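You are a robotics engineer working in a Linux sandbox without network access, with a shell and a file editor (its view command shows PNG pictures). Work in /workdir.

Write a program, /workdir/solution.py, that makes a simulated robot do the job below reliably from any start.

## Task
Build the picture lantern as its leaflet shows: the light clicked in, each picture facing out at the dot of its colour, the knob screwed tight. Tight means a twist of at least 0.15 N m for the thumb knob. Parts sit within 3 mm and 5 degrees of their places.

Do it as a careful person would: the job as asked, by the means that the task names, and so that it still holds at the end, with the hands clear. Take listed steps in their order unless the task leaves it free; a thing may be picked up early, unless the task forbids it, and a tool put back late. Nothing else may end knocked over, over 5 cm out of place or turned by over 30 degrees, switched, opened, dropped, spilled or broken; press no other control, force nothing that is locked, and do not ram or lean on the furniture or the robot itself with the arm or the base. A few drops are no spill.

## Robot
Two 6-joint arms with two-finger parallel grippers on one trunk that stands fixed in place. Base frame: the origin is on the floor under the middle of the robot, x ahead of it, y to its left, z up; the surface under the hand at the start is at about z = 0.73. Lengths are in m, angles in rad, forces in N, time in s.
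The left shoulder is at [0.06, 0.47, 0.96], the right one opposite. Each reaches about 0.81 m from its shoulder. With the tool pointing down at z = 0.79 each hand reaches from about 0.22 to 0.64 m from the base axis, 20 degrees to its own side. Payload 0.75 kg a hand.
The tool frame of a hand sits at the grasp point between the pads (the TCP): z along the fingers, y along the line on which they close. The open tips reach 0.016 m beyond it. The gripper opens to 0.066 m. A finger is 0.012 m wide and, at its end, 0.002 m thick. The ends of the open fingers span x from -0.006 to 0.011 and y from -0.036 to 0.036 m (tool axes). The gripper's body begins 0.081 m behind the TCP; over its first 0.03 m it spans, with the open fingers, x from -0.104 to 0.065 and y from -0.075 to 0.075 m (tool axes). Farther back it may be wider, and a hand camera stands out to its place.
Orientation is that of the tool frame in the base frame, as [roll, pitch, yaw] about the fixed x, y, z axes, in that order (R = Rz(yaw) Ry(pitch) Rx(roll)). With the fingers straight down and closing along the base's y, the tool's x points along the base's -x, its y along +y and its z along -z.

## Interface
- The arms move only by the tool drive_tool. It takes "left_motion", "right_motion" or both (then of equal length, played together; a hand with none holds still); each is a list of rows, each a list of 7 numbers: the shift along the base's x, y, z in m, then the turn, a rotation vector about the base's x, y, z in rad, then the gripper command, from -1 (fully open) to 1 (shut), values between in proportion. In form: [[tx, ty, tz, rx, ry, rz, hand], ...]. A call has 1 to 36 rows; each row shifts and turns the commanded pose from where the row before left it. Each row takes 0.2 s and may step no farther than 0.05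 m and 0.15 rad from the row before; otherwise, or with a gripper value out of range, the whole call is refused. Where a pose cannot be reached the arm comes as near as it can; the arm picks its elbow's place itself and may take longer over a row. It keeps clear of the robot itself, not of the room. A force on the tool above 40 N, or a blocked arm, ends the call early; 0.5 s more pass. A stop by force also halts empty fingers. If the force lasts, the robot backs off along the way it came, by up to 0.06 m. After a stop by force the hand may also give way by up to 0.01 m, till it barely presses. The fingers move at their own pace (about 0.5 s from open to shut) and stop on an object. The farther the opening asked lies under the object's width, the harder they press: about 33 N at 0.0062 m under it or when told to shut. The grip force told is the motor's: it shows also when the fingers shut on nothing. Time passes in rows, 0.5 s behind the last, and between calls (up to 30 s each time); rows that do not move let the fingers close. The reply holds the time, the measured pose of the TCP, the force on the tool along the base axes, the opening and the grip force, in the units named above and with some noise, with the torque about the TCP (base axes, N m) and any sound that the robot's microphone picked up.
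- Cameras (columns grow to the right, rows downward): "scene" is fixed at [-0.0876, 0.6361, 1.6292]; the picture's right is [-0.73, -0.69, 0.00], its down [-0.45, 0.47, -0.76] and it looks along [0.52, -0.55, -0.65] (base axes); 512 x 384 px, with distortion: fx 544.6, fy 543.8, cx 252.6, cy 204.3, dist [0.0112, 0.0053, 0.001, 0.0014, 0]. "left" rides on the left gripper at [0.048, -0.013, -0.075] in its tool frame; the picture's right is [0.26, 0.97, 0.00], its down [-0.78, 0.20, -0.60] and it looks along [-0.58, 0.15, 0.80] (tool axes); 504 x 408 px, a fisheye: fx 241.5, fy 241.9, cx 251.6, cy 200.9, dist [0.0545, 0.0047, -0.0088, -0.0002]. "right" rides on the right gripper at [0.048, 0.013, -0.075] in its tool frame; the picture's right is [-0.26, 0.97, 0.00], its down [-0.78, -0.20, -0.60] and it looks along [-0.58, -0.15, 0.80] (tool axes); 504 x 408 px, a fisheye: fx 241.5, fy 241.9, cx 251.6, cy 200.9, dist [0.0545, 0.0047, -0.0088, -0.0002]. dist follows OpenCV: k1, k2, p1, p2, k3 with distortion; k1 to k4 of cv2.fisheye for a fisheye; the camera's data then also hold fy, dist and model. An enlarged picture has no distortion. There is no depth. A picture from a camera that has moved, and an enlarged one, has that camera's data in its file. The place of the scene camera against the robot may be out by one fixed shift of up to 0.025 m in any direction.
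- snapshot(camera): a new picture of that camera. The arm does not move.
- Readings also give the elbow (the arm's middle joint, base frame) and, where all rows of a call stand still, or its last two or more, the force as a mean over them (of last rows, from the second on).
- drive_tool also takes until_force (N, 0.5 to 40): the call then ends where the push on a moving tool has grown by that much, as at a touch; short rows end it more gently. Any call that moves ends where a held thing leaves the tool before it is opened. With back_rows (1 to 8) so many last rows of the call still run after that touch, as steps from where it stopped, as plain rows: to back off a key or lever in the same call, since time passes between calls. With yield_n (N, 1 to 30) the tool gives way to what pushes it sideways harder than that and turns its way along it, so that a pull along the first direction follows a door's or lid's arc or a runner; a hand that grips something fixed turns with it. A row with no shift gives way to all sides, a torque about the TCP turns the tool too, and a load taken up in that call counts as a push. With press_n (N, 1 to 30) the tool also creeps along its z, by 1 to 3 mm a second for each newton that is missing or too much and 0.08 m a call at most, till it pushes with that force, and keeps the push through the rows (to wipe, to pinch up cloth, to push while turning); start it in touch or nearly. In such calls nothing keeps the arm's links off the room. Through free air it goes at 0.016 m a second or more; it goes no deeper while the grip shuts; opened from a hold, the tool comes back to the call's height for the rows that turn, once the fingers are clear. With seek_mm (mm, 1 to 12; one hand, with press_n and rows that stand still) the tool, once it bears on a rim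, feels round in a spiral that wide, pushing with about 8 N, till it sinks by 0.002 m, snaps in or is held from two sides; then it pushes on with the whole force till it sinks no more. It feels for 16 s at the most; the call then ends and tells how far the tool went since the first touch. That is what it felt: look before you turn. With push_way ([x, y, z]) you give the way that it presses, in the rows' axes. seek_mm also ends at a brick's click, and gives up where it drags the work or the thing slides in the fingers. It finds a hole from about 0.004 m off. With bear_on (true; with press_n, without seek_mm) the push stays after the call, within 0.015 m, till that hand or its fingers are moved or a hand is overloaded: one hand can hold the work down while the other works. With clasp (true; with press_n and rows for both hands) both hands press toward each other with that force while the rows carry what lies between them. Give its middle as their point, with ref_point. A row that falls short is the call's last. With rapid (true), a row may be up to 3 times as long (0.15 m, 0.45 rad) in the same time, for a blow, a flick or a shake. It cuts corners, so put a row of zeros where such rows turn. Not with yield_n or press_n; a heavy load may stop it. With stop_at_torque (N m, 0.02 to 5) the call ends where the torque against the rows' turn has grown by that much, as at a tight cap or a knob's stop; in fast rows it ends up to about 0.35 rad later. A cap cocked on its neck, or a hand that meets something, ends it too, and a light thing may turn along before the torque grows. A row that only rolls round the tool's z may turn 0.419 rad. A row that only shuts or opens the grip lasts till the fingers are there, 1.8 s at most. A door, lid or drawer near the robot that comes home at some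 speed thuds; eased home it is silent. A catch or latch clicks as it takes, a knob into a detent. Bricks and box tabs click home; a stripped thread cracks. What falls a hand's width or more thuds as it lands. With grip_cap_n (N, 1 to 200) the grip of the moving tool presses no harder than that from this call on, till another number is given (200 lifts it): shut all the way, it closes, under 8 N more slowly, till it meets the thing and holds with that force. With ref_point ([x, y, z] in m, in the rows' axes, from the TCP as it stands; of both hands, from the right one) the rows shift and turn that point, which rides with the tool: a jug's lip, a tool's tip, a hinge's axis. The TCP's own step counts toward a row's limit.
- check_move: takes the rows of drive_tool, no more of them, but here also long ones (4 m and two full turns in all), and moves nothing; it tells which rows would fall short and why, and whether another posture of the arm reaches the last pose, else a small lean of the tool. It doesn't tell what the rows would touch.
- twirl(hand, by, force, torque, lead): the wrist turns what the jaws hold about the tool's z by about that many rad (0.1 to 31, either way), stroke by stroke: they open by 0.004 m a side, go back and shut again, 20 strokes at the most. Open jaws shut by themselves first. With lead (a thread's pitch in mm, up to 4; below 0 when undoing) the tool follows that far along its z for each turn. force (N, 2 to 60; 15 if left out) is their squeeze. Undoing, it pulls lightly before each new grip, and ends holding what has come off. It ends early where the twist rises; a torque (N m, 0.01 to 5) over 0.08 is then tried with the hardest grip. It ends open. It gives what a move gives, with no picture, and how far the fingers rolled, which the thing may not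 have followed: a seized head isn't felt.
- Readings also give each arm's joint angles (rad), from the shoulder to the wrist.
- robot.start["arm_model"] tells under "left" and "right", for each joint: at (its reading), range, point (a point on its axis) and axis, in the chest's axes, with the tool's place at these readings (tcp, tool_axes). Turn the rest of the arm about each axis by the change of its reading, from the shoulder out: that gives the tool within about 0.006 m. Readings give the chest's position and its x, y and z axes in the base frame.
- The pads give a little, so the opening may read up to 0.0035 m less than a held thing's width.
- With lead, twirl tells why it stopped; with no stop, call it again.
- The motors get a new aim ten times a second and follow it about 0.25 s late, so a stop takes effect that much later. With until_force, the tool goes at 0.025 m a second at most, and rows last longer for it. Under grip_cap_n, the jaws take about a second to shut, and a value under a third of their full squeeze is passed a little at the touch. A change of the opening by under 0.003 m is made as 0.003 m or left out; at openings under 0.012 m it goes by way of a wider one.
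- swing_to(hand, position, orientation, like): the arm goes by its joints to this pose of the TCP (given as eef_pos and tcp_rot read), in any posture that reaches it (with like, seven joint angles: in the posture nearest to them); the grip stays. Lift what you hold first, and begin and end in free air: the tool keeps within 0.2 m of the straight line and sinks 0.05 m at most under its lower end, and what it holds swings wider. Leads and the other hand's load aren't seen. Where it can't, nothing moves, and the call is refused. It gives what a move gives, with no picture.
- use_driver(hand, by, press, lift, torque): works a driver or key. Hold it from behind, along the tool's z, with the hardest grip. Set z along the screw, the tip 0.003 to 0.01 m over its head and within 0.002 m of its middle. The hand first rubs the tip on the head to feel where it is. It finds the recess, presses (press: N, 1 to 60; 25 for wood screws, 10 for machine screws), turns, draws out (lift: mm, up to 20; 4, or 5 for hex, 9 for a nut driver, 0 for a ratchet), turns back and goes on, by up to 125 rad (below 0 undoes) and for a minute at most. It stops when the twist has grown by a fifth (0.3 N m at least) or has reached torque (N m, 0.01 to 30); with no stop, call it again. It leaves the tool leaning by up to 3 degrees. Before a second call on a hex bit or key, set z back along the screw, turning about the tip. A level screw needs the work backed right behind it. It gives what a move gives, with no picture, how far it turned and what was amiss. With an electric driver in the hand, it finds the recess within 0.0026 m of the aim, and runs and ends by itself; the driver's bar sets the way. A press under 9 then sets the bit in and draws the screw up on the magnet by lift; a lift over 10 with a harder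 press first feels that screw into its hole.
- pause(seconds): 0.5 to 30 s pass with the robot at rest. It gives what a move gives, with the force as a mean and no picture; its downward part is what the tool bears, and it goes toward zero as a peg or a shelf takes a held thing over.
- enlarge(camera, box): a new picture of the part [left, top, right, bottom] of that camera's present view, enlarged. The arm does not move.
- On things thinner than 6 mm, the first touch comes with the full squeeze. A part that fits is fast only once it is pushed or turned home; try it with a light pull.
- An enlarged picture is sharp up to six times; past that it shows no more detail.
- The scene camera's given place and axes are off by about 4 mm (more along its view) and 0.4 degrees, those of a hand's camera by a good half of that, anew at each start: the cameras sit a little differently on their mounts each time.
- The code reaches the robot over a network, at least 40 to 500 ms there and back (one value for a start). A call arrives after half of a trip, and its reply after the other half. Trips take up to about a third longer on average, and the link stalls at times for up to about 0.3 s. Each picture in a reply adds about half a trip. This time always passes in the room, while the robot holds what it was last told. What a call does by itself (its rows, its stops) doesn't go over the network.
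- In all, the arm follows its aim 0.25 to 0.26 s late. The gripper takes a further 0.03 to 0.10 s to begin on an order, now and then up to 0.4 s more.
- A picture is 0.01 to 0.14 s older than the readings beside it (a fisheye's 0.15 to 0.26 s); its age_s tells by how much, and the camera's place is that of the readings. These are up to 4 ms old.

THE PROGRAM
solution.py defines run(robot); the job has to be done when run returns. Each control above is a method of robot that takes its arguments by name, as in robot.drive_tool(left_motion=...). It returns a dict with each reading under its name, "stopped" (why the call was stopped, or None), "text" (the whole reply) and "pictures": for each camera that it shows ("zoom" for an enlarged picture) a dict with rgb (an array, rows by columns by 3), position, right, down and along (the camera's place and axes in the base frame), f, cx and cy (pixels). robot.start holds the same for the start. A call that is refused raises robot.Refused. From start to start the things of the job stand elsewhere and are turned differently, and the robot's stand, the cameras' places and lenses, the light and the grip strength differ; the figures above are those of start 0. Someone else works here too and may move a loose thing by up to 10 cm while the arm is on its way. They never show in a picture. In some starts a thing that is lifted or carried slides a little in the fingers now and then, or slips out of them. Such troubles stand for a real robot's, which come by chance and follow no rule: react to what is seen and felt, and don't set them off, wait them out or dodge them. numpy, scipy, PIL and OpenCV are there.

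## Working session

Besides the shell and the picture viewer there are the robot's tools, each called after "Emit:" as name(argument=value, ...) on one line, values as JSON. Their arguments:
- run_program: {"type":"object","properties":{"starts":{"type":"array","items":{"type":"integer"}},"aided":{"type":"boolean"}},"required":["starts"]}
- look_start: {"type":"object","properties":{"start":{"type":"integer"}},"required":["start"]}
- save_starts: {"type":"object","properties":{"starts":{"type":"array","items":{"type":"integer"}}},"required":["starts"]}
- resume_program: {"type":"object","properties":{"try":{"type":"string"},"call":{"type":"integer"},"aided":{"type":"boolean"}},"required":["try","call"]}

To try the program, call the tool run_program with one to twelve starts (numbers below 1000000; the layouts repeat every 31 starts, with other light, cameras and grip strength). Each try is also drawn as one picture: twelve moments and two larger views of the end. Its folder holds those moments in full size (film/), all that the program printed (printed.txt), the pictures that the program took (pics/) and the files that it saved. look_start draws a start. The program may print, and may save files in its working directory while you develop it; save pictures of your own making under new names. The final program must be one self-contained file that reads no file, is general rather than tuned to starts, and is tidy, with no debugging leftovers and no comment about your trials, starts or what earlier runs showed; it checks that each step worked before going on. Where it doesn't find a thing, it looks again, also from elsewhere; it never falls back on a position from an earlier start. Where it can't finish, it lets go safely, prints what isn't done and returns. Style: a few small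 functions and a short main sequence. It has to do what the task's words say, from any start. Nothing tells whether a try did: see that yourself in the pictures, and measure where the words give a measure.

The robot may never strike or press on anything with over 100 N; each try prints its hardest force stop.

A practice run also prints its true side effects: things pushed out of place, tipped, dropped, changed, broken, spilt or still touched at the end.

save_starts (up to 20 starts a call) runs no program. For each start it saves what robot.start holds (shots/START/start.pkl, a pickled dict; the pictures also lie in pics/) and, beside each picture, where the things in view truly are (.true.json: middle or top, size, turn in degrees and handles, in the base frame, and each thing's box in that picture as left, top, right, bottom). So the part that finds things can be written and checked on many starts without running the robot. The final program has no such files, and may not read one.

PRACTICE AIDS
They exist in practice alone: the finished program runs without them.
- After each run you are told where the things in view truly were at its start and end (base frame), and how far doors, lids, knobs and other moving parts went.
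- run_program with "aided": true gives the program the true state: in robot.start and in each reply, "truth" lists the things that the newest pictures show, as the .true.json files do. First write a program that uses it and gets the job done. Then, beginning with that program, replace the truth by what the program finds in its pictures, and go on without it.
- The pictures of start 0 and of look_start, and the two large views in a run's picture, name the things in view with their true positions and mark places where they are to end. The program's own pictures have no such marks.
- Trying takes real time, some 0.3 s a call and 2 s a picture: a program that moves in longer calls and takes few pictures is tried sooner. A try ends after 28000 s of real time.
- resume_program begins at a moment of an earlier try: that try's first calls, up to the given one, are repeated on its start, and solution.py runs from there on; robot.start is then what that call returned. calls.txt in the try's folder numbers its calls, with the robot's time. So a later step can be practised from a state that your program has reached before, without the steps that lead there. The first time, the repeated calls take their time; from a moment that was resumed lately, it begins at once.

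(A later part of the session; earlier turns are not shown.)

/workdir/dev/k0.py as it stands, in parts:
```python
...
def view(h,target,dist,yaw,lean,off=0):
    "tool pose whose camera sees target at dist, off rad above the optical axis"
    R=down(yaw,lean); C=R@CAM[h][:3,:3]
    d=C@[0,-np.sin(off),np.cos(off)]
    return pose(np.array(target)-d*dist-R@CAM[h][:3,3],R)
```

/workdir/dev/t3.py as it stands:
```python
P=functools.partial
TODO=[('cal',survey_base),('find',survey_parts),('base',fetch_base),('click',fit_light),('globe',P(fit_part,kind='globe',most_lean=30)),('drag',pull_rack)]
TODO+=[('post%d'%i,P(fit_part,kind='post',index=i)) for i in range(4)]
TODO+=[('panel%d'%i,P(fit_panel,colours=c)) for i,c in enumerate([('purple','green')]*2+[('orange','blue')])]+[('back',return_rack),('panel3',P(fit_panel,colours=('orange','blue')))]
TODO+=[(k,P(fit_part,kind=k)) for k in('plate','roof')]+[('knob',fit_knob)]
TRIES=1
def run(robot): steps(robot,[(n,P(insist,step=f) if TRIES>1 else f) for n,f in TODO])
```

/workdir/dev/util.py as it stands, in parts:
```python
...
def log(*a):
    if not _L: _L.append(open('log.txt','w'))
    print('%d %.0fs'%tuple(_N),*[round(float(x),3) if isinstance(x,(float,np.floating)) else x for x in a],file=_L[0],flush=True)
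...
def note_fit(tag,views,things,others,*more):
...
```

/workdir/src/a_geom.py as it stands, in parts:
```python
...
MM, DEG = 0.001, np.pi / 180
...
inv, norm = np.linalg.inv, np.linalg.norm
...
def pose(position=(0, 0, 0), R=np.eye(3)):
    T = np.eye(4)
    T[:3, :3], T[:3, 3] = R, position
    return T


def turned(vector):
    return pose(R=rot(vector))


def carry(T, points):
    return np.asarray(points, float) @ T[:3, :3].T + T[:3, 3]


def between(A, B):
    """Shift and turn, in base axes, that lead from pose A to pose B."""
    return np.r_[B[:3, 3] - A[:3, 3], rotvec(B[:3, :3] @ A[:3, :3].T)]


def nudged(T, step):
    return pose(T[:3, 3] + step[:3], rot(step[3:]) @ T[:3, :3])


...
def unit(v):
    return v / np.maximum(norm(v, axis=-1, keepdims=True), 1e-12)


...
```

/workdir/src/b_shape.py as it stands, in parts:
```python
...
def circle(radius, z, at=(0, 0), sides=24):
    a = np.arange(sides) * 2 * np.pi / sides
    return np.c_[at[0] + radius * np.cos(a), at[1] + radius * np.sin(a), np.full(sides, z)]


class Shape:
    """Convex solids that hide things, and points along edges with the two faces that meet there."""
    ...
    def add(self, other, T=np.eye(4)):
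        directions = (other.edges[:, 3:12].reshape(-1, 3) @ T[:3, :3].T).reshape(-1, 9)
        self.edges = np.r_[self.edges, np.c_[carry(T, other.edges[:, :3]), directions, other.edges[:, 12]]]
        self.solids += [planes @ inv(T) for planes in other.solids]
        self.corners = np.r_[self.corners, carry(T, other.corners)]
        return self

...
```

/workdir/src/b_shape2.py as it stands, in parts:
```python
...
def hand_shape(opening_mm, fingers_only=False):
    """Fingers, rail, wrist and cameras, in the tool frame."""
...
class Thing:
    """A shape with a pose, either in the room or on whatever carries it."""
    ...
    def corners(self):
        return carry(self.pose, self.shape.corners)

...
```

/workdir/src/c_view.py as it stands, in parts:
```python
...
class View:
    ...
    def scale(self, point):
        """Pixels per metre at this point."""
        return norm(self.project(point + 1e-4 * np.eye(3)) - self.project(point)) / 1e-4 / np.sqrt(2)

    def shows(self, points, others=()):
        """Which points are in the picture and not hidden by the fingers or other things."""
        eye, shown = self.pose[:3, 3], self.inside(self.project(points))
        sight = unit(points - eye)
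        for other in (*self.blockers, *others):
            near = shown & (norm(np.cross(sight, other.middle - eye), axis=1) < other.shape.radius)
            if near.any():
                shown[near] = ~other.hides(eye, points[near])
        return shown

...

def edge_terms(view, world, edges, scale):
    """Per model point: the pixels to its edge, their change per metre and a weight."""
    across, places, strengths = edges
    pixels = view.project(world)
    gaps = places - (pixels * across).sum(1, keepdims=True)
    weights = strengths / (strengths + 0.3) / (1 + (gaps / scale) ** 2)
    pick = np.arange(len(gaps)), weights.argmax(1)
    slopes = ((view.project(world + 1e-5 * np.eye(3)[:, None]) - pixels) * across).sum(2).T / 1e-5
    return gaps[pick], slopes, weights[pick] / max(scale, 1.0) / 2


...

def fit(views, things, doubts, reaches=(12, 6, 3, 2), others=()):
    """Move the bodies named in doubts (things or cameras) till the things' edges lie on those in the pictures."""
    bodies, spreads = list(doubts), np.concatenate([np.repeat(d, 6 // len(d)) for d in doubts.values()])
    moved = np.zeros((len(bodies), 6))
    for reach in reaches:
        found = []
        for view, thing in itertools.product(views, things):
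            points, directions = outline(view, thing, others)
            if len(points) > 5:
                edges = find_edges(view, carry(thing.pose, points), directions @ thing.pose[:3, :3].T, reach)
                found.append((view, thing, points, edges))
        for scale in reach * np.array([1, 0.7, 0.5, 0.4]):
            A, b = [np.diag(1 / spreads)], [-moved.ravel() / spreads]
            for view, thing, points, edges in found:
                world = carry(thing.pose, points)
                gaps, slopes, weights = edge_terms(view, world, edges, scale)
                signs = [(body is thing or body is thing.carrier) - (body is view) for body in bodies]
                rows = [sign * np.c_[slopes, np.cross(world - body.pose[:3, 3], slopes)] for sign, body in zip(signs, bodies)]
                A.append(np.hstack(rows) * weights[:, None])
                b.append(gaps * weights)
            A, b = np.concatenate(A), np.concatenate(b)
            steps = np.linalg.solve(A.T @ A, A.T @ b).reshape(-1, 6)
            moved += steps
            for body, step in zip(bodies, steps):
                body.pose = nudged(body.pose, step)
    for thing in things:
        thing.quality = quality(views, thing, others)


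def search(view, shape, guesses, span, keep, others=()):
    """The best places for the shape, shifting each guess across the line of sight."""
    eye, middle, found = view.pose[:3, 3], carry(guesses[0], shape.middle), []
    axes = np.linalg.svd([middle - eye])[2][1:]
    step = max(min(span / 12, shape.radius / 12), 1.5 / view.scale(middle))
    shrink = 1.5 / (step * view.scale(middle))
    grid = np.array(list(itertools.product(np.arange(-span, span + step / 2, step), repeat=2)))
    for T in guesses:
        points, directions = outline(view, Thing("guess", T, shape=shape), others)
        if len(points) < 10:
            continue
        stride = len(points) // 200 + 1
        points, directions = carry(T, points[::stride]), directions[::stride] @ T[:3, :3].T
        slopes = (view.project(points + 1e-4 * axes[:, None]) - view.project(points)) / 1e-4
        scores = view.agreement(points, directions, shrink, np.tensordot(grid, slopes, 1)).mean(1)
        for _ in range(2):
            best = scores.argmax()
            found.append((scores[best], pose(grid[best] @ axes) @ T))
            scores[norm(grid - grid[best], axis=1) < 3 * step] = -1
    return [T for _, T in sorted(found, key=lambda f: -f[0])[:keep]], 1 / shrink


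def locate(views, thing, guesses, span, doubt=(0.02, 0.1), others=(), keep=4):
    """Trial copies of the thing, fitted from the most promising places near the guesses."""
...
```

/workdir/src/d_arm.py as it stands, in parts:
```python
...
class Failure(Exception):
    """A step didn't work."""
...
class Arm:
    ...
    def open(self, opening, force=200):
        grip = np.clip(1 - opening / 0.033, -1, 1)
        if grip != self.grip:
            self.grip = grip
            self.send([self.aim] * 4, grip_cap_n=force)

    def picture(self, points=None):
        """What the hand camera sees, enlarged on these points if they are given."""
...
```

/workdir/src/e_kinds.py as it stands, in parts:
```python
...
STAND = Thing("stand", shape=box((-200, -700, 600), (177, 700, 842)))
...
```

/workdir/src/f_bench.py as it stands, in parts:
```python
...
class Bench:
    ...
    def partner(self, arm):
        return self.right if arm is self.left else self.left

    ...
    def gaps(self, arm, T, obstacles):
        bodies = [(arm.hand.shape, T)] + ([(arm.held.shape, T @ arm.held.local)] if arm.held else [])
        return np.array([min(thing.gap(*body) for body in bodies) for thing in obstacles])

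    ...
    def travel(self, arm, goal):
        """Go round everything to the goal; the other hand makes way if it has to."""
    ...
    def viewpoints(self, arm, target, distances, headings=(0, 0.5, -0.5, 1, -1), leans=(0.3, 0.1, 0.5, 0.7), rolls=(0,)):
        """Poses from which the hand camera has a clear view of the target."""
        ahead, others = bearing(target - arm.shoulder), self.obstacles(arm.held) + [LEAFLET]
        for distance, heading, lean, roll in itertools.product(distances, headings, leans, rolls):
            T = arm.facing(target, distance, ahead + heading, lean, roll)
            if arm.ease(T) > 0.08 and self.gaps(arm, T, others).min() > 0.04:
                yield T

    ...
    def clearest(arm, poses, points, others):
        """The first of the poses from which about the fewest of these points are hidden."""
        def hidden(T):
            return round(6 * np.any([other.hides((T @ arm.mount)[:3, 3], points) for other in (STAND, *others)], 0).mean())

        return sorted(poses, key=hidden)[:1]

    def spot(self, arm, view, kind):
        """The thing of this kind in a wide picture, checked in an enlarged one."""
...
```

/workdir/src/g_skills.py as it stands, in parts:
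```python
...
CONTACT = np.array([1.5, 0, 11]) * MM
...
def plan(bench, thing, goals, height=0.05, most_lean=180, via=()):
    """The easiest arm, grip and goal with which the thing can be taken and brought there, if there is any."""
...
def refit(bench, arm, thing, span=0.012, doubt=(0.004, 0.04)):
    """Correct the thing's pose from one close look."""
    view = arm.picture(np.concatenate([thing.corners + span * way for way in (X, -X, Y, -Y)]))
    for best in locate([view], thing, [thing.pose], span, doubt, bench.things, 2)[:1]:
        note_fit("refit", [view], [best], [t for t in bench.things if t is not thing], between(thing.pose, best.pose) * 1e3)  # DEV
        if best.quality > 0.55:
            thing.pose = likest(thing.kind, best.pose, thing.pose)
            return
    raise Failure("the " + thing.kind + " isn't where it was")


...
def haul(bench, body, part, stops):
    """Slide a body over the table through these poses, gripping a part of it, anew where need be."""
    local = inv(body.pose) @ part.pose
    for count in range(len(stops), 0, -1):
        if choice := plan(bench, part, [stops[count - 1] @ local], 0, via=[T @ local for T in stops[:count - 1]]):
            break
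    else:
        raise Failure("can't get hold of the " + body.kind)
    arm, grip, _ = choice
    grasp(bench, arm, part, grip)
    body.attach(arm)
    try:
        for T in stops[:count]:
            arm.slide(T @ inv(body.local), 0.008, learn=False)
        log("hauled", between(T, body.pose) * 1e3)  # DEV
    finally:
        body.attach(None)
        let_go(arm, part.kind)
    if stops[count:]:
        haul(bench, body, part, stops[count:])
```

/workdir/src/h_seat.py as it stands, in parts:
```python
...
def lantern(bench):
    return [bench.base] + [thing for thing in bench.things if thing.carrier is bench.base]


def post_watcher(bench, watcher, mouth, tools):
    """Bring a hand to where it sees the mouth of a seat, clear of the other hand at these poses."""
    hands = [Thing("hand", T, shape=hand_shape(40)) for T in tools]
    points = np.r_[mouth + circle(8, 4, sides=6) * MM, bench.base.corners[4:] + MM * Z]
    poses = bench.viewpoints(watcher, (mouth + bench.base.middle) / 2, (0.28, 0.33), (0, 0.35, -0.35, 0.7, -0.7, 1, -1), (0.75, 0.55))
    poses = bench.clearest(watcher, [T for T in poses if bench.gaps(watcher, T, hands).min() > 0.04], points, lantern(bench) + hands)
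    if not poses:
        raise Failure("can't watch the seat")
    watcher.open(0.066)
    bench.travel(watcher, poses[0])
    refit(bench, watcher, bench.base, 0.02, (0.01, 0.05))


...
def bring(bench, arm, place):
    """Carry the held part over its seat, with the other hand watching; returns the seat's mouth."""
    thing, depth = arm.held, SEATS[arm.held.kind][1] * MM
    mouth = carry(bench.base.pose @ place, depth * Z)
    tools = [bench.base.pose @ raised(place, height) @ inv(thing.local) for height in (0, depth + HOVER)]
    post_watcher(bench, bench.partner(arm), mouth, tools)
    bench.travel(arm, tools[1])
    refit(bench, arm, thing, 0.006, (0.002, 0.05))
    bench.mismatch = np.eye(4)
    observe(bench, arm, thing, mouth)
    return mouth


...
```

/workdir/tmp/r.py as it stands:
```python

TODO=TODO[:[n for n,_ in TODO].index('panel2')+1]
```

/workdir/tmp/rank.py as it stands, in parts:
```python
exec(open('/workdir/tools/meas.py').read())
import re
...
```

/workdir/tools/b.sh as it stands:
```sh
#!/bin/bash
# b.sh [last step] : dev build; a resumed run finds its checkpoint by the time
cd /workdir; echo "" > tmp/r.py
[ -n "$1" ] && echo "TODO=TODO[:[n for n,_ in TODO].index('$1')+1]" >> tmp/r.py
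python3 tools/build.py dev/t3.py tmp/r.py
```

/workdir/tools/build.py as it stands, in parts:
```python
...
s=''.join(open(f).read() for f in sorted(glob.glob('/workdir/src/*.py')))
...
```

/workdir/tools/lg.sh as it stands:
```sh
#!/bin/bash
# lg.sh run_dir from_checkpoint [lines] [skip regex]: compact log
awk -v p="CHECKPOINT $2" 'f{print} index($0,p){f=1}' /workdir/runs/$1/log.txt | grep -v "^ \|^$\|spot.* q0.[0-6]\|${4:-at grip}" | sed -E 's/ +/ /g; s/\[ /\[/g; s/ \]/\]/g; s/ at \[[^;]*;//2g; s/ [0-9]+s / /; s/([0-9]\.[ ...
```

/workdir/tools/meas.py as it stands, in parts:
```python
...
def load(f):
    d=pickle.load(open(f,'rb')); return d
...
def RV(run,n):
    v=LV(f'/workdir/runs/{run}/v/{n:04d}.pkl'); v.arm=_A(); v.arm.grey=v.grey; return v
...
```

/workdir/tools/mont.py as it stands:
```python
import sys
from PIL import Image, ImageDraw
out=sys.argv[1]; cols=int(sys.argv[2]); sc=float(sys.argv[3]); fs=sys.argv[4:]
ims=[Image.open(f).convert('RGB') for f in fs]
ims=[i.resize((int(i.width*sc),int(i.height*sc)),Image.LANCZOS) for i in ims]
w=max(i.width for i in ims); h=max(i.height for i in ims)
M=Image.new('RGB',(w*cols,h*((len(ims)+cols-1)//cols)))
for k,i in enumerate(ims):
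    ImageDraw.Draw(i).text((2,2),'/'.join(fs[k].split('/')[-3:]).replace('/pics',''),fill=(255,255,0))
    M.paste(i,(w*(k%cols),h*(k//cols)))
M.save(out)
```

Emit:
resume_program(try="019_start15", call=470)

```text
start 15: the program ran to its end; ended at 867 s after 20 calls; force stops 0; side effects: lantern purple is still touched; picture: runs/022_start15/film.png
truly, at the start (base frame, m): lantern base middle [0.59, 0.029, 0.743], turned -82.0 degrees; corner post middle [0.501, 0.371, 0.79], turned -95.0 degrees; corner post middle [0.496, 0.311, 0.79], turned -95.0 degrees; corner post middle [0.491, 0.252, 0.79], turned -95.0 degrees; corner post middle [0.487, 0.192, 0.79], turned -95.0 degrees; blue picture panel middle [0.641, 0.33, 0.779], turned -95.0 degrees; orange picture panel middle [0.569, 0.336, 0.779], turned -95.0 degrees; green picture panel middle [0.559, 0.216, 0.779], turned -95.0 degrees; purple picture panel middle [0.631, 0.21, 0.779], turned -95.0 degrees; light globe middle [0.423, -0.035, 0.751], turned 161.0 degrees; ceiling plate middle [0.556, -0.176, 0.772], turned 141.0 degrees; lantern roof middle [0.611, -0.362, 0.764], turned -149.0 degrees; light module middle [0.49, -0.335, 0.752], turned 180.0 degrees; thumb knob middle [0.422, -0.235, 0.739], turned 12.0 degrees; lantern roof board middle [0.56, -0.245, 0.738], turned -90.0 degrees; lantern wall board middle [0.564, 0.276, 0.738], turned -95.0 degrees
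truly, at the end (base frame, m): lantern base middle [0.299, 0.031, 0.743], turned -82.0 degrees; corner post middle [0.351, -0.008, 0.799], turned -173.0 degrees; corner post middle [0.26, -0.021, 0.799], turned -171.0 degrees; corner post middle [0.247, 0.07, 0.799], turned -172.0 degrees; corner post middle [0.338, 0.083, 0.799], turned -172.0 degrees; blue picture panel middle [0.601, 0.374, 0.779], turned -100.0 degrees; orange picture panel middle [0.53, 0.387, 0.779], turned -100.0 degrees; green picture panel middle [0.509, 0.269, 0.779], turned -100.0 degrees; purple picture panel middle [0.58, 0.256, 0.814], turned -100.0 degrees; light globe middle [0.299, 0.03, 0.791], turned 123.0 degrees; ceiling plate middle [0.556, -0.176, 0.772], turned 141.0 degrees; lantern roof middle [0.611, -0.362, 0.764], turned -149.0 degrees; light module middle [0.299, 0.031, 0.761], turned -134.0 degrees; thumb knob middle [0.422, -0.235, 0.739], turned 12.0 degrees; lantern wall board middle [0.519, 0.328, 0.738], turned -100.0 degrees; lantern leaflet middle [0.831, 0.029, 0.863], turned -90.0 degrees
resume (1.0, -19, '019_start15', 'post3')
FAILED in panel0 Failure("the panel isn't where it was")
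```

```bash
cd /workdir; tools/lg.sh 022_start15 "" 5 >/dev/null; grep -v "^ \|^$\|at grip\|inspect\|refit\|observe" runs/022_start15/log.txt | sed -E 's/ +/ /g; s/\[ /[/g; s/ \]/]/g; s/ [0-9]+s / /; s/([0-9]\.[0-9])[0-9]([] ])/\1\2/g' | cut -c1-150 | head -90
```

```text
477 dots ('green', 'purple', 'blue', 'orange') [array([-0.36, 0.36, 0.3], dtype=float32), array([0.23, -0.41, -0.0], dtype=float32), array([-0.29, -0.
477 plan panel left 0.195 0.242 1.429
487 shut 2.0 32.1 [0.4 0.8 -1.0 10.2 -0.8 -3.7]
490 Traceback (most recent call last):
<run_path>.Failure: the panel isn't where it was
```

```bash
cd /workdir; grep "refit\|inspect" runs/022_start15/log.txt | cut -c1-200; ls runs/022_start15/o; python3 tools/mont.py tmp/m.png 3 1 runs/022_start15/o/*refit*.png
```

```text
477 842s inspect [474, 477] base q0.94 at [291.2  30.3 728.1] tilt 1.4 yaw 8.6;
481 853s refit [481] panel q0.87 at [572.3 256.9 735.9] tilt 1.5 yaw 170.6; [ 2.26 -1.06  0.69 22.95 -5.44 -0.95]
483 855s refit [483] panel q0.89 at [572.2 258.1 736.3] tilt 1.8 yaw 170.5; [-0.06  1.22  0.35  5.27  2.67 -1.75]
490 866s refit [490] panel q0.52 at [572.4 256.4 774.6] tilt 1.0 yaw 170.0; [  0.36  -2.49  -0.83 -14.53   3.34  -7.  ]
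    refit(bench, arm, thing, 0.006, (0.002, 0.04))
  File "solution.py", line 1017, in refit
0477_inspect_base_1.pkl
0477_inspect_base_1.png
0481_refit_panel_2.pkl
0481_refit_panel_2.png
0483_refit_panel_3.pkl
0483_refit_panel_3.png
0490_refit_panel_4.pkl
0490_refit_panel_4.png
```

View /workdir/tmp/m.png

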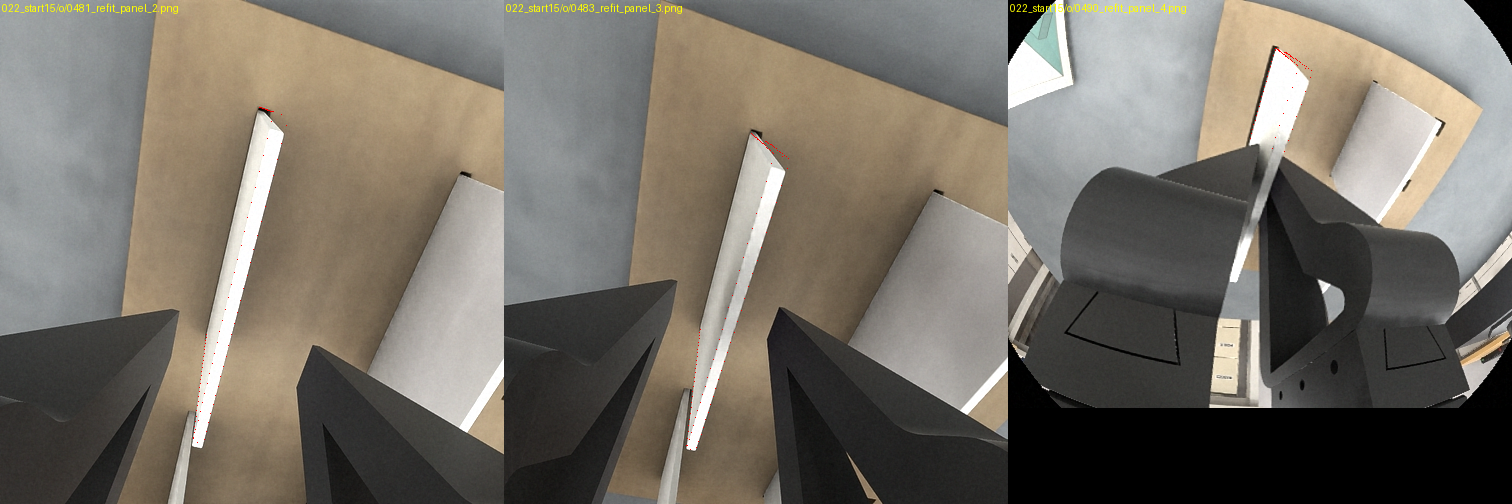

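```bash
cd /workdir; for r in 019_start0 019_start8 019_start15 019_start1; do echo $r; awk '/refit/{f=1} /observe/&&f{print; f=0}' runs/$r/log.txt | sed -E 's/.*\] ([a-z]+ q[0-9.]+) .*(base q[0-9.]+).* mis /\1 \2 /' | tr '\n' ' ' | sed -E 's/ +/ /g'; echo; done; ls runs/019_start0/o | grep "observe_panel" | head -3
```

```text
019_start0
light q0.96 base q0.96 [-0.01 -0.52 1.97] globe q0.93 base q0.97 [-0.56 -1.24 1.83] post q0.90 base q0.90 [0.04 1.6 1.01] post q0.86 base q0.98 [ 1.7 -0.42 0.9 ] post q0.86 base q0.97 [0.16 1.14 1.17] post q0.70 base q0.93 [0.26 1.22 1.91] panel q0.92 base q0.94 [-0.38 2.27 1.09] panel q0.93 base q0.75 [0.47 0.63 1.18] 
019_start8
light q0.95 base q0.99 [-0.33 -2.79 1.4 ] globe q0.49 base q0.66 [1.3 0.52 1.16] post q0.86 base q0.98 [0.11 4.46 1.13] post q0.79 base q0.97 [2.21 2.99 1.68] post q0.80 base q0.89 [-0.23 1.95 0.87] post q0.86 base q0.95 [-1.15 4.69 1.26] panel q0.84 base q0.92 [1. 2.87 2.79] 
019_start15
light q0.96 base q0.97 [3.34 0.02 3.31] globe q0.88 base q0.98 [ 2.51 -0.7 3.33] post q0.78 base q0.98 [-1.76 0.17 1.04] post q0.78 base q0.97 [-1.87 -0.57 1.04] post q0.84 base q0.96 [-2.54 -1.12 2.49] post q0.80 base q0.96 [-1.24 1.26 1.98] panel q0.83 base q0.89 [-2.86 -1.95 1.45] 
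019_start1
light q0.95 base q0.98 [ 0.53 -3.66 2.24] globe q0.85 base q0.98 [ 1.26 -2.37 1.01] 
0438_observe_panel_99.pkl
0438_observe_panel_99.png
0441_observe_panel_100.pkl
```

```bash
cd /workdir; cat > tools/ed.py <<'E'
def sub(f,a,b,n=1):
    f='/workdir/'+f; s=open(f).read(); assert s.count(a)>=1,(f,a); open(f,'w').write(s.replace(a,b) if n==0 else s.replace(a,b,n))
def func(f,name,new):
    """replace a top-level function or a method by name"""
    import re
    f='/workdir/'+f; s=open(f).read(); m=re.search(r'^( *)def %s\('%name,s,re.M); ind=m.group(1)
    e=re.search(r'\n+(?=%s[^ \n])'%('(?: {0,%d})'%len(ind)),s[m.end():]+'\n\nX')
    open(f,'w').write(s[:m.start()]+new.strip('\n')+s[m.end()+e.start():])
E
python3 - <<'E'
import sys; sys.path.insert(0,'/workdir/tools')
from ed import *
func('src/h_seat.py','post_watcher','''
def post_watcher(bench, watcher, mouth, tools, face=None):
    """Bring a hand to where it sees the mouth of a seat, clear of the other hand at these poses and not edge-on to a face."""
    hands = [Thing("hand", T, shape=hand_shape(40)) for T in tools]
    points = np.r_[mouth + circle(8, 4, sides=6) * MM, bench.base.corners[4:] + MM * Z]
    poses = bench.viewpoints(watcher, (mouth + bench.base.middle) / 2, (0.28, 0.33), (0, 0.35, -0.35, 0.7, -0.7, 1, -1), (0.75, 0.55))
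    poses = [T for T in poses if bench.gaps(watcher, T, hands).min() > 0.04]
    poses = [T for T in poses if face is None or abs(unit((T @ watcher.mount)[:3, 3] - mouth) @ face) > 0.3] or poses
    if not poses:
        raise Failure("can't watch the seat")
    watcher.open(0.066)
    bench.travel(watcher, bench.clearest(watcher, poses, points, lantern(bench) + hands)[0])
    refit(bench, watcher, bench.base, 0.02, (0.01, 0.05))
''')
func('src/h_seat.py','observe','''
def whereabouts(bench, arm, thing, view):
    """Where the part should be, and then where it may have slid or swivelled to between the fingers."""
    T, pads = thing.pose, arm.pose @ pose(CONTACT)
    yield T
    swivels = [pads @ turned(angle * Y) @ inv(pads) @ T for angle in np.linspace(-0.5, 0.5, 11)]
    yield from [trial.pose for trial in locate([view], thing, swivels, 0.014, (0.004, 0.05), bench.things)[:2]]


def observe(bench, arm, thing, mouth):
    """Fit the part and the lantern in the pictures of both hands."""
    base, watcher = bench.base, bench.partner(arm)
    near = arm.picture(np.r_[thing.corners, mouth + circle(50, 0) * MM])
    far = watcher.picture(np.r_[thing.corners, base.corners])
    far.blockers.append(arm.hand)
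    start, told, fits = base.pose, far.pose, []
    things = [thing] + [part for part in lantern(bench) if part is not thing]
    for thing.pose in whereabouts(bench, arm, thing, far):
        base.pose, far.pose = start, bench.mismatch @ told
        fit([near, far], things, {thing: (0.002, 0.03), base: (0.003, 0.02), far: (0.003, 0.01)}, (12, 6, 3, 2), bench.things)
        fits.append((thing.quality, base.quality, thing.pose, base.pose, far.pose))
        if thing.quality > 0.75:
            break
    thing.quality, base.quality, thing.pose, base.pose, far.pose = max(fits, key=lambda found: sum(found[:2]))
    bench.mismatch = far.pose @ inv(told)
    note_fit("observe", [near, far], things, bench.things, "mis", (carry(bench.mismatch, mouth) - mouth) * 1e3, [round(f[0], 2) for f in fits])  # DEV
    if thing.quality < 0.45 or base.quality < 0.5:
        raise Failure("lost sight of the " + thing.kind)
''')
sub('src/h_seat.py','post_watcher(bench, bench.partner(arm), mouth, tools)','post_watcher(bench, bench.partner(arm), mouth, tools, (bench.base.pose @ place)[:3, 0] if thing.kind == "panel" else None)')
sub('src/g_skills.py','''    raise Failure("the " + thing.kind + " isn't where it was")''','''    if thing is not arm.held:
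        raise Failure("the " + thing.kind + " isn't where it was")''')
# haul: dense stations
sub('src/g_skills.py','''        if choice := plan(bench, part, [stops[count - 1] @ local], 0, via=[T @ local for T in stops[:count - 1]]):''','''        via = [nudged(A, share * between(A, B)) @ local for A, B in zip([body.pose] + stops, stops[:count])
               for share in np.linspace(0, 1, int(norm(between(A, B)) / 0.015) + 2)]
        if choice := plan(bench, part, via[-1:], 0, via=via):''')
E
grep -n "hand_shape" src/*.py | cut -c1-150; tools/b.sh panel2; python3 tools/mock.py 8
cat > tools/lg.sh <<'E'
#!/bin/bash
# lg.sh run_dir [skip regex] [first call] [lines]: compact log
awk -v c=${3:-0} '$1+0>=c' /workdir/runs/$1/log.txt | grep -v "^ \|^$\|spot.* q0.[0-6]\|dots\|${2:-at grip}" | sed -E 's/ +/ /g; s/\[ /\[/g; s/ \]/\]/g; s/ at \[[^;]*;//2g; s/ [0-9]+s / /; s/([0-9]\.[0-9])[0-9]([] ])/\1\2/g; s/ (light|globe) q0?\.[0-9][0-9]?//g; s/observe \[[0-9, ]*\]/obs/; s/np.float64//g' | cut -c1-170 | head -${4:-70}
E
```

```text
src/b_shape2.py:45:def hand_shape(opening_mm, fingers_only=False):
src/d_arm.py:46:        return Thing("hand", self.pose, shape=hand_shape(round(self.width / MM)))
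src/d_arm.py:209:        view.pose, view.blockers = tool @ self.mount, [Thing("fingers", tool, shape=hand_shape(round(view.width / MM), True)), STAND]
src/g_skills.py:41:    hand = hand_shape(round(jaw_opening(thing.kind)))
src/h_seat.py:21:    hands = [Thing("hand", T, shape=hand_shape(40)) for T in tools]
start 8: done
   calls 382 pics 134 t 689 cpu 5
```

Emit:
resume_program(try="019_start15", call=470)

```text
start 15: the program ran to its end; ended at 922 s after 57 calls; force stops 0; side effects: none; picture: runs/023_start15/film.png
truly, at the start (base frame, m): lantern base middle [0.59, 0.029, 0.743], turned -82.0 degrees; corner post middle [0.501, 0.371, 0.79], turned -95.0 degrees; corner post middle [0.496, 0.311, 0.79], turned -95.0 degrees; corner post middle [0.491, 0.252, 0.79], turned -95.0 degrees; corner post middle [0.487, 0.192, 0.79], turned -95.0 degrees; blue picture panel middle [0.641, 0.33, 0.779], turned -95.0 degrees; orange picture panel middle [0.569, 0.336, 0.779], turned -95.0 degrees; green picture panel middle [0.559, 0.216, 0.779], turned -95.0 degrees; purple picture panel middle [0.631, 0.21, 0.779], turned -95.0 degrees; light globe middle [0.423, -0.035, 0.751], turned 161.0 degrees; ceiling plate middle [0.556, -0.176, 0.772], turned 141.0 degrees; lantern roof middle [0.611, -0.362, 0.764], turned -149.0 degrees; light module middle [0.49, -0.335, 0.752], turned 180.0 degrees; thumb knob middle [0.422, -0.235, 0.739], turned 12.0 degrees; lantern roof board middle [0.56, -0.245, 0.738], turned -90.0 degrees; lantern wall board middle [0.564, 0.276, 0.738], turned -95.0 degrees
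truly, at the end (base frame, m): lantern base middle [0.299, 0.031, 0.743], turned -82.0 degrees; corner post middle [0.351, -0.008, 0.799], turned -173.0 degrees; corner post middle [0.26, -0.021, 0.799], turned -171.0 degrees; corner post middle [0.247, 0.07, 0.799], turned -173.0 degrees; corner post middle [0.338, 0.083, 0.799], turned -172.0 degrees; blue picture panel middle [0.601, 0.374, 0.779], turned -100.0 degrees; orange picture panel middle [0.53, 0.387, 0.779], turned -100.0 degrees; green picture panel middle [0.509, 0.269, 0.779], turned -100.0 degrees; purple picture panel middle [0.293, 0.076, 0.8], turned -172.0 degrees; light globe middle [0.299, 0.03, 0.791], turned 123.0 degrees; ceiling plate middle [0.556, -0.176, 0.772], turned 141.0 degrees; lantern roof middle [0.611, -0.362, 0.764], turned -149.0 degrees; light module middle [0.299, 0.031, 0.761], turned -134.0 degrees; thumb knob middle [0.422, -0.235, 0.739], turned 12.0 degrees; lantern wall board middle [0.519, 0.328, 0.738], turned -100.0 degrees; lantern roof board middle [0.56, -0.245, 0.738], turned -90.0 degrees
resume (1.0, -19, '019_start15', 'post3')
FAILED in panel0 Failure("the panel doesn't sit right")
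```

```bash
cd /workdir; tools/lg.sh 023_start15 "inspect\|refit\|grip" 0 90
```

```text
477 plan panel left 0.193 0.242 1.273
486 shut 2.0 32.1 [-0.5 0.4 -0.4 8.7 1.3 3.0]
497 obs panel q0.8 at [281.5 78.1 871.9] tilt 0.8 yaw 98.2; base q0.9 post q0.8 post q0.8 post q0.8 post q0.8 mis [-2.1 -1.7 0.8] [(0.88)]
503 obs panel q0.8 at [286.3 75.1 856.3] tilt 4.9 yaw 98.7; base q0.9 post q0.8 post q0.8 post q0.8 post q0.8 mis [-2.8 -2.6 1.2] [(0.81)]
503 align [-0.2 -0.7 1.7 4.7 5.0 2.1] change [0.3 0.3 -0.3 3.3 1.6 2.8]
505 enter [0.3 -0.2 -0.5 5.8 2.6 2.6]
506 enter [-0.4 -0.1 -1.0 5.5 4.6 2.1]
507 enter [-0.9 -0.5 -1.0 5.3 4.4 2.5]
508 enter [-0.2 -1.3 -1.8 14.4 2.3 3.6]
509 enter [0.7 -1.1 -2.2 14.3 0.1 3.8]
510 enter [0.9 1.2 -0.9 22.3 -0.8 3.8]
511 enter [0.0 1.4 0.4 20.2 4.2 3.0]
512 enter [0.2 0.1 0.3 11.9 6.8 -1.1]
513 enter [-0.3 0.0 0.3 11.8 9.0 -2.7]
514 sink [-0.7 -0.8 73.6 -0.6 -0.3 -3.6]
515 sink [-0.4 -0.8 60.8 0.3 -1.9 0.5]
516 sink [-1.4 -1.7 48.2 -0.5 -2.3 1.4]
517 sink [-0.4 -1.7 35.0 -1.7 -2.9 4.8]
518 sink [-0.1 -1.9 22.0 -0.7 -5.3 4.8]
519 sink [-0.6 -0.9 9.7 2.2 -2.7 5.5]
520 sink [-2.0 -1.1 0.8 -2.7 2.8 2.9]
522 obs panel q0.9 at [284.6 74.4 757.7] tilt 0.9 yaw 99.2; base q0.8 post q0.9 post q0.7 post q0.8 post q0.6 mis [-5.5 -3.8 2.7] [(0.92)]
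522 seated? [-0.3 -1.6 0.8 -7.7 -9.2 2.8]
527 obs panel q0.8 at [277.3 72.6 762.2] tilt 3.1 yaw 99.9; base q0.8 post q0.9 post q0.6 post q0.8 post q0.7 mis [-2.5 -2.4 3.1] [(0.57), (0.87)]
527 released [-1.7 6.2 3.0 43.5 -12.5 17.7]
527 Traceback (most recent call last):
<run_path>.Failure: the panel doesn't sit right
```

```bash
cd /workdir; python3 tools/mont.py tmp/m.png 1 1 runs/023_start15/o/052*observe*.png
```

```text
(no output)
```

View /workdir/tmp/m.png

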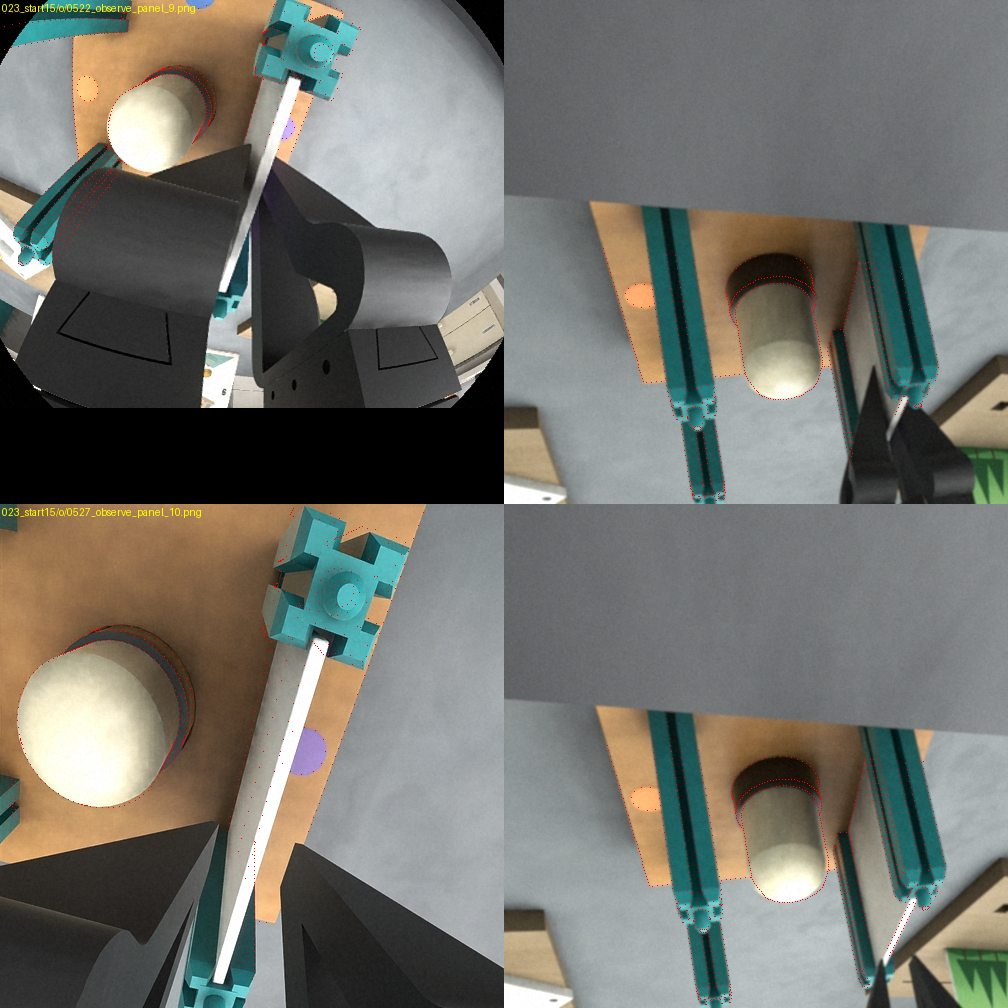

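```bash
cd /workdir; sed -n 1,45p tools/meas.py
```

```text
import sys; sys.path.insert(0,'/workdir/src')
import glob
for _f in sorted(glob.glob('/workdir/src/*.py')): exec(compile(open(_f).read(),_f,'exec'))
import pickle
def load(f):
    d=pickle.load(open(f,'rb')); return d
def K(p): return np.array([[p['f'],0,p['cx']],[0,p.get('fy',p['f']),p['cy']],[0,0,1]])
def camT(p): return pose(p['position'],Rotation.from_matrix(np.c_[p['right'],p['down'],p['along']]).as_matrix())
def draw(view,items,sc=2):
    im=cv2.resize(view.rgb[...,::-1].astype(np.uint8),None,fx=sc,fy=sc,interpolation=cv2.INTER_CUBIC)
    for sh,T,col in items:
        p,_=sh.seen(carry(inv(T),view.pose[:3,3]))
        for u in view.project(carry(T,p)):
            if np.all(np.abs(u)<5000): cv2.circle(im,tuple(np.round((u+.5)*sc-.5).astype(int)),1,col,-1)
    return im
def rectify(view,T,z,half,res):
    g=np.arange(-half,half+1e-9,res)
    P=np.stack([*np.meshgrid(g,-g),np.full((len(g),len(g)),z)],-1)*MM
    return view.sample(view.project(carry(T,P)),view.rgb)[...,::-1].astype(np.uint8)
def mont(ims,cols,f):
    h=max(i.shape[0] for i in ims); w=max(i.shape[1] for i in ims)
    M=np.zeros((h*((len(ims)+cols-1)//cols),w*cols,3),np.uint8)
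    for k,i in enumerate(ims): M[h*(k//cols):h*(k//cols)+i.shape[0],w*(k%cols):w*(k%cols)+i.shape[1]]=i
    cv2.imwrite(f,M)
def pnp(v,P,U):
    Km=np.array([[v.focal[0],0,v.centre[0]],[0,v.focal[1],v.centre[1]],[0,0,1]])
    ok,r,t=cv2.solvePnP(np.array(P,float)*MM,np.array(U,float),Km,None,flags=cv2.SOLVEPNP_SQPNP)
    return v.pose@pose(t[:,0],rot(r[:,0]))
np.set_printoptions(precision=2,suppress=True,linewidth=160)
def V(n,run='004_start0'): return View(load(f'/workdir/runs/{run}/{n}.pkl')['pic'])
def escore(views,Ts,sh):
    tot=[]
    for v,T in zip(views,Ts):
        P,D=sh.seen(carry(inv(T),v.pose[:3,3])); k=v.inside(v.project(carry(T,P))); P,D=P[k],D[k]
        ac,pl,st=find_edges(v,carry(T,P),D@T[:3,:3].T,6)
        g=pl-(v.project(carry(T,P))*ac).sum(1,keepdims=True)
        tot.append(((st/(st+0.1))**2*(1/(1+(g/1.0)**2)+0.5/(1+(g/3)**2))).max(1))
    return np.concatenate(tot).mean()
def parfit(views,Ts,make,par,steps=(0.6,0.3,0.15,0.08,0.05),free=None,spread=(0.02,0.1)):
    par=dict(par)
    for st in steps:
        sh=make(**par); Ts=[fit([v],sh,T,spread=spread,reaches=(4,2,2))[0] for v,T in zip(views,Ts)]
        for k in free or par:
            c=[par[k]+st*i for i in (-3,-2,-1,0,1,2,3)]
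            s=[]
```

```bash
cd /workdir; sed -n 52,74p tools/meas.py | cut -c1-260; sed -n 1,62p src/b_shape.py; sed -n 1,42p src/b_shape2.py
```

```text
def LV(f):
    d=load(f); v=View.__new__(View); v.__dict__.update(d); v.rgb=d['rgb'].astype(np.float32); v.smooth=cv2.GaussianBlur(v.rgb,(0,0),0.7); v.blockers=[]; return v
def note_picture(*a): pass
def LV(f):
    d=load(f); v=View.__new__(View); v.__dict__.update(d)
    v.rgb=(cv2.imdecode(d['png'],1)[...,::-1] if 'png' in d else d['rgb']).astype(np.float32); v.smooth=cv2.GaussianBlur(v.rgb,(0,0),0.7); v.fields={}
    v.blockers=[Thing('f',d['tool'],shape=hand_shape(round(d['width']*1e3),True))]; return v
def draw(view,things,sc=2,others=(),col=(0,0,255)):
    im=cv2.resize(view.rgb[...,::-1].astype(np.uint8),None,fx=sc,fy=sc,interpolation=cv2.INTER_CUBIC)
    for t in things:
        for u in view.project(carry(t.pose,outline(view,t,others)[0])): cv2.circle(im,tuple(np.round((u+.5)*sc-.5).astype(int)),1 if sc>1.4 else 0,col,-1)
    return im
NAMES={'lantern base':'base','light globe':'globe','ceiling plate':'plate','lantern roof':'roof','light module':'light','thumb knob':'knob','lantern roof board':'tray','lantern wall board':'rack','corner post':'post'}
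class _A: pass
def RV(run,n):
    v=LV(f'/workdir/runs/{run}/v/{n:04d}.pkl'); v.arm=_A(); v.arm.grey=v.grey; return v
def scatter(series,xr,yr,size=220,step=10,title=''):
    im=np.full((size,size,3),255,np.uint8); P=lambda x,y:(int((x-xr[0])/(xr[1]-xr[0])*size),int(size-(y-yr[0])/(yr[1]-yr[0])*size))
    for g in range(-100,101,step):
        c=(120,)*3 if g==0 else (220,)*3; cv2.line(im,P(g,yr[0]),P(g,yr[1]),c); cv2.line(im,P(xr[0],g),P(xr[1],g),c)
    for (x,y),c in zip(series,[(255,0,0),(0,0,255),(0,160,0),(0,0,0)]):
        for a,b in zip(np.clip(x,*xr),np.clip(y,*yr)): cv2.circle(im,P(a,b),2,c,-1)
    cv2.putText(im,title,(3,12),0,0.4,(0,0,0)); cv2.rectangle(im,(0,0),(size-1,size-1),(0,0,0)); return im

# ---------------------------------------------------------------- shapes (given in mm)

def square(half, z, at=(0, 0)):
    a, b = np.broadcast_to(half, 2)
    return np.array([[at[0] + i * a, at[1] + j * b, z] for i, j in ((1, 1), (-1, 1), (-1, -1), (1, -1))])


def circle(radius, z, at=(0, 0), sides=24):
    a = np.arange(sides) * 2 * np.pi / sides
    return np.c_[at[0] + radius * np.cos(a), at[1] + radius * np.sin(a), np.full(sides, z)]


class Shape:
    """Convex solids that hide things, and points along edges with the two faces that meet there."""

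    def __init__(self, spacing=3.0, margin=-0.15):
        self.spacing, self.margin = spacing * MM, margin * MM
        self.solids, self.corners, self.edges = [], np.zeros((0, 3)), np.zeros((0, 13))

    def line(self, a, b, face1, face2, sharp=True):
        count = max(1, round(norm(b - a) / self.spacing))
        points = a + np.outer((np.arange(count) + 0.5) / count, b - a)
        rest = np.tile(np.r_[unit(b - a), face1, face2, sharp], (count, 1))
        self.edges = np.r_[self.edges, np.c_[points, rest]]

    def mark(self, ring, face=Z):
        """An outline drawn on a face, or the rim of a hole."""
        for a, b in zip(ring * MM, np.roll(ring, -1, 0) * MM):
            self.line(a, b, face, face)
        return self

    def solid(self, *rings, crease=25 * DEG):
        corners = np.concatenate(rings) * MM
        hull = ConvexHull(corners)
        self.solids.append(np.unique(hull.equations.round(6), axis=0))
        self.corners = np.r_[self.corners, corners]
        for i, j in zip(*np.nonzero(hull.neighbors > np.arange(len(hull.neighbors))[:, None])):
            face1, face2 = hull.equations[[i, hull.neighbors[i, j]], :3]
            if face1 @ face2 < 0.99999:
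                self.line(*corners[np.delete(hull.simplices[i], j)], face1, face2, face1 @ face2 < np.cos(crease))
        return self

    def add(self, other, T=np.eye(4)):
        directions = (other.edges[:, 3:12].reshape(-1, 3) @ T[:3, :3].T).reshape(-1, 9)
        self.edges = np.r_[self.edges, np.c_[carry(T, other.edges[:, :3]), directions, other.edges[:, 12]]]
        self.solids += [planes @ inv(T) for planes in other.solids]
        self.corners = np.r_[self.corners, carry(T, other.corners)]
        return self

    def points(self):
        return np.r_[self.corners, self.edges[::len(self.edges) // 250 + 1, :3]]

    def middle(self):
        return (self.corners.min(0) + self.corners.max(0)) / 2

    def radius(self):
        return norm(self.corners - self.middle, axis=1).max()


def lathe(*profile, crease=25 * DEG, spacing=1.5):
    """A convex turned solid from (radius, height) pairs."""
    return Shape(spacing).solid(*(circle(*ring) for ring in profile), crease=crease)


def base_shape():
    shape = Shape().solid(square(75, 0), square(75, 26)).mark(circle(22.4, 26))
    for socket, dot in zip(square(46, 0), circle(63, 0, sides=4)):
        shape.mark(square(6.3, 26, socket)).mark(circle(8.5, 26, dot, 12))
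    return shape


def post_shape():
    shape = Shape().solid(square(6, 0), square(6, 12)).solid(square(5, 12), square(5, 101))
    for corner in square(5.45, 0):
        shape.solid(square(3.55, 12, corner), square(3.55, 96, corner), square(2.05, 101, corner), crease=8 * DEG)
    return shape.solid(*(circle(r, z, sides=12) for r, z in ((3, 101), (3, 105), (1.6, 108.7))), crease=35 * DEG)


def plate_shape():
    shape = Shape().solid(square(57, 0), square(57, 7)).solid(square(12, 7), square(12, 19), square(10, 22))
    for hole in square(46, 0):
        shape.mark(circle(3.7, 7, hole, 12))
    return shape.add(lathe((3.9, 22), (3.9, 48.8), (3, 50)))


def roof_shape():
    shape = Shape().solid(square(60, 0), square(60, 3), square(16, 22), crease=8 * DEG)
    return shape.solid(square(16, 22), square(16, 34)).mark(circle(4.7, 34, sides=12))


def pad_shape(opening):
    """The outlines of the two finger pads, in the tool frame."""
    shape = Shape(1.0)
    corners = np.array([(9.85, -0.1, 16), (-0.3, -0.1, 15.1), (18.7, 2.9, -12.3), (-11, 2.9, -14.9),
                        (3.5, 1.7, -2.2), (6.6, 3.4, -18.2), (-2.5, 3.4, -18.9)]) * MM + opening / 2 * Y
    shape.corners = np.r_[corners, corners * [1, -1, 1]]
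    for side, (a, b) in itertools.product((1, -1), ((0, 1), (0, 2), (1, 3), (4, 5), (4, 6))):
        shape.line(corners[a] * [1, side, 1], corners[b] * [1, side, 1], -side * Y, -side * Y)
    return shape
```

```bash
cd /workdir; cat > tools/obs.py <<'E'
exec(open('/workdir/tools/meas.py').read())
def rec(f):
    run=f.split('/')[-3]; d=load(f); near,far=[RV(run,n) for n,_ in d['views']]
    near.pose,far.pose=[p for _,p in d['views']]
    near.blockers.append(STAND); far.blockers+=[STAND,Thing('hand',near.tool,shape=hand_shape(round(near.width*1e3)))]
    thing=Thing(*d['things'][0]); base=Thing(*d['things'][1]); parts=[Thing(k,inv(base.pose)@T,base) for k,T in d['things'][2:]]
    return near,far,thing,base,parts
E
cat > tmp/e1.py <<'E'
exec(open('/workdir/tools/obs.py').read())
import sys,time
from multiprocessing import Pool
src=open('/workdir/src/c_view.py').read(); src=src[src.index('def fit('):src.index('def search')]
src=src.replace('def fit(','def fit2(').replace('others=()):','others=(),ref=2500):').replace("reach)\n                found.append((view, thing, points, edges))","int(reach*wide))\n                found.append((view, thing, points, edges, wide))").replace("                edges = find","                wide=max(1,view.scale(thing.middle)/ref)**(reach/12)\n                edges = find").replace("for view, thing, points, edges in found","for view, thing, points, edges, wide in found").replace("edges, scale)","edges, scale*wide)")
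exec(src)
def one(f):
    near,far,thing,base,parts=rec(f); things=[thing,base]+parts; T0,B0,F0=thing.pose,base.pose,far.pose; rng=np.random.default_rng(0); out=[]
    D=lambda:{thing: (0.002, 0.03), base: (0.003, 0.02), far: (0.003, 0.01)}
    def comp():
        built=Thing('b',base.pose,shape=functools.reduce(lambda s,p:s.add(p.shape,p.local),parts,Shape().add(base.shape)))
        for T in search(near,built.shape,[built.pose],0.008,1,[thing])[0]:
            far.pose=T@inv(base.pose)@far.pose; base.pose=T
        fit([near,far],things,D(),(12,6,3,2),things)
    M=[lambda:fit([near,far],things,D(),(12,6,3,2),things),lambda:fit2([near,far],things,D(),(12,6,3,2),things),lambda:fit2([near,far],things,D(),(12,8,5,3,2),things,1800),lambda:fit([near,far],things,D(),(24,12,6,3,2),things),comp]
    for k in range(4):
        m=pose(rng.normal(size=3)*0.0025); t=pose(rng.normal(size=3)*0.001); row=[]
        for F in M:
            thing.pose,base.pose,far.pose=t@T0,m@B0,m@F0; F()
            row.append(norm(between(inv(B0)@T0,inv(base.pose)@thing.pose)[:3])*1e3)
        out.append(row)
    return thing.kind,np.array(out)
fs=sorted(glob.glob('/workdir/runs/019_start*/o/*observe*.pkl'))[::3]+sorted(glob.glob('/workdir/runs/023*/o/*observe*.pkl'))[:3]
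with Pool(8) as p: R=p.map(one,fs)
for k in ('light','globe','post','panel'):
    A=np.concatenate([a for kk,a in R if kk==k]); print(k,len(A),'>1mm',(A>1).mean(0),'>2mm',(A>2).mean(0),'med',np.median(A,0))
E
nproc; OMP_NUM_THREADS=1 timeout 550 python3 tmp/e1.py
```

```text
2
light 24 >1mm [0.33 0.29 0.12 0.04 0.04] >2mm [0.29 0.29 0.12 0.04 0.04] med [0.27 0.27 0.23 0.22 0.17]
globe 24 >1mm [0.33 0.33 0.12 0.12 0.17] >2mm [0.29 0.29 0.08 0.08 0.17] med [0.16 0.15 0.12 0.12 0.1 ]
post 80 >1mm [0.46 0.41 0.29 0.2  0.16] >2mm [0.38 0.34 0.21 0.12 0.04] med [0.51 0.37 0.22 0.2  0.15]
panel 36 >1mm [0.47 0.44 0.33 0.25 0.33] >2mm [0.33 0.31 0.17 0.11 0.08] med [0.68 0.68 0.36 0.33 0.38]
```

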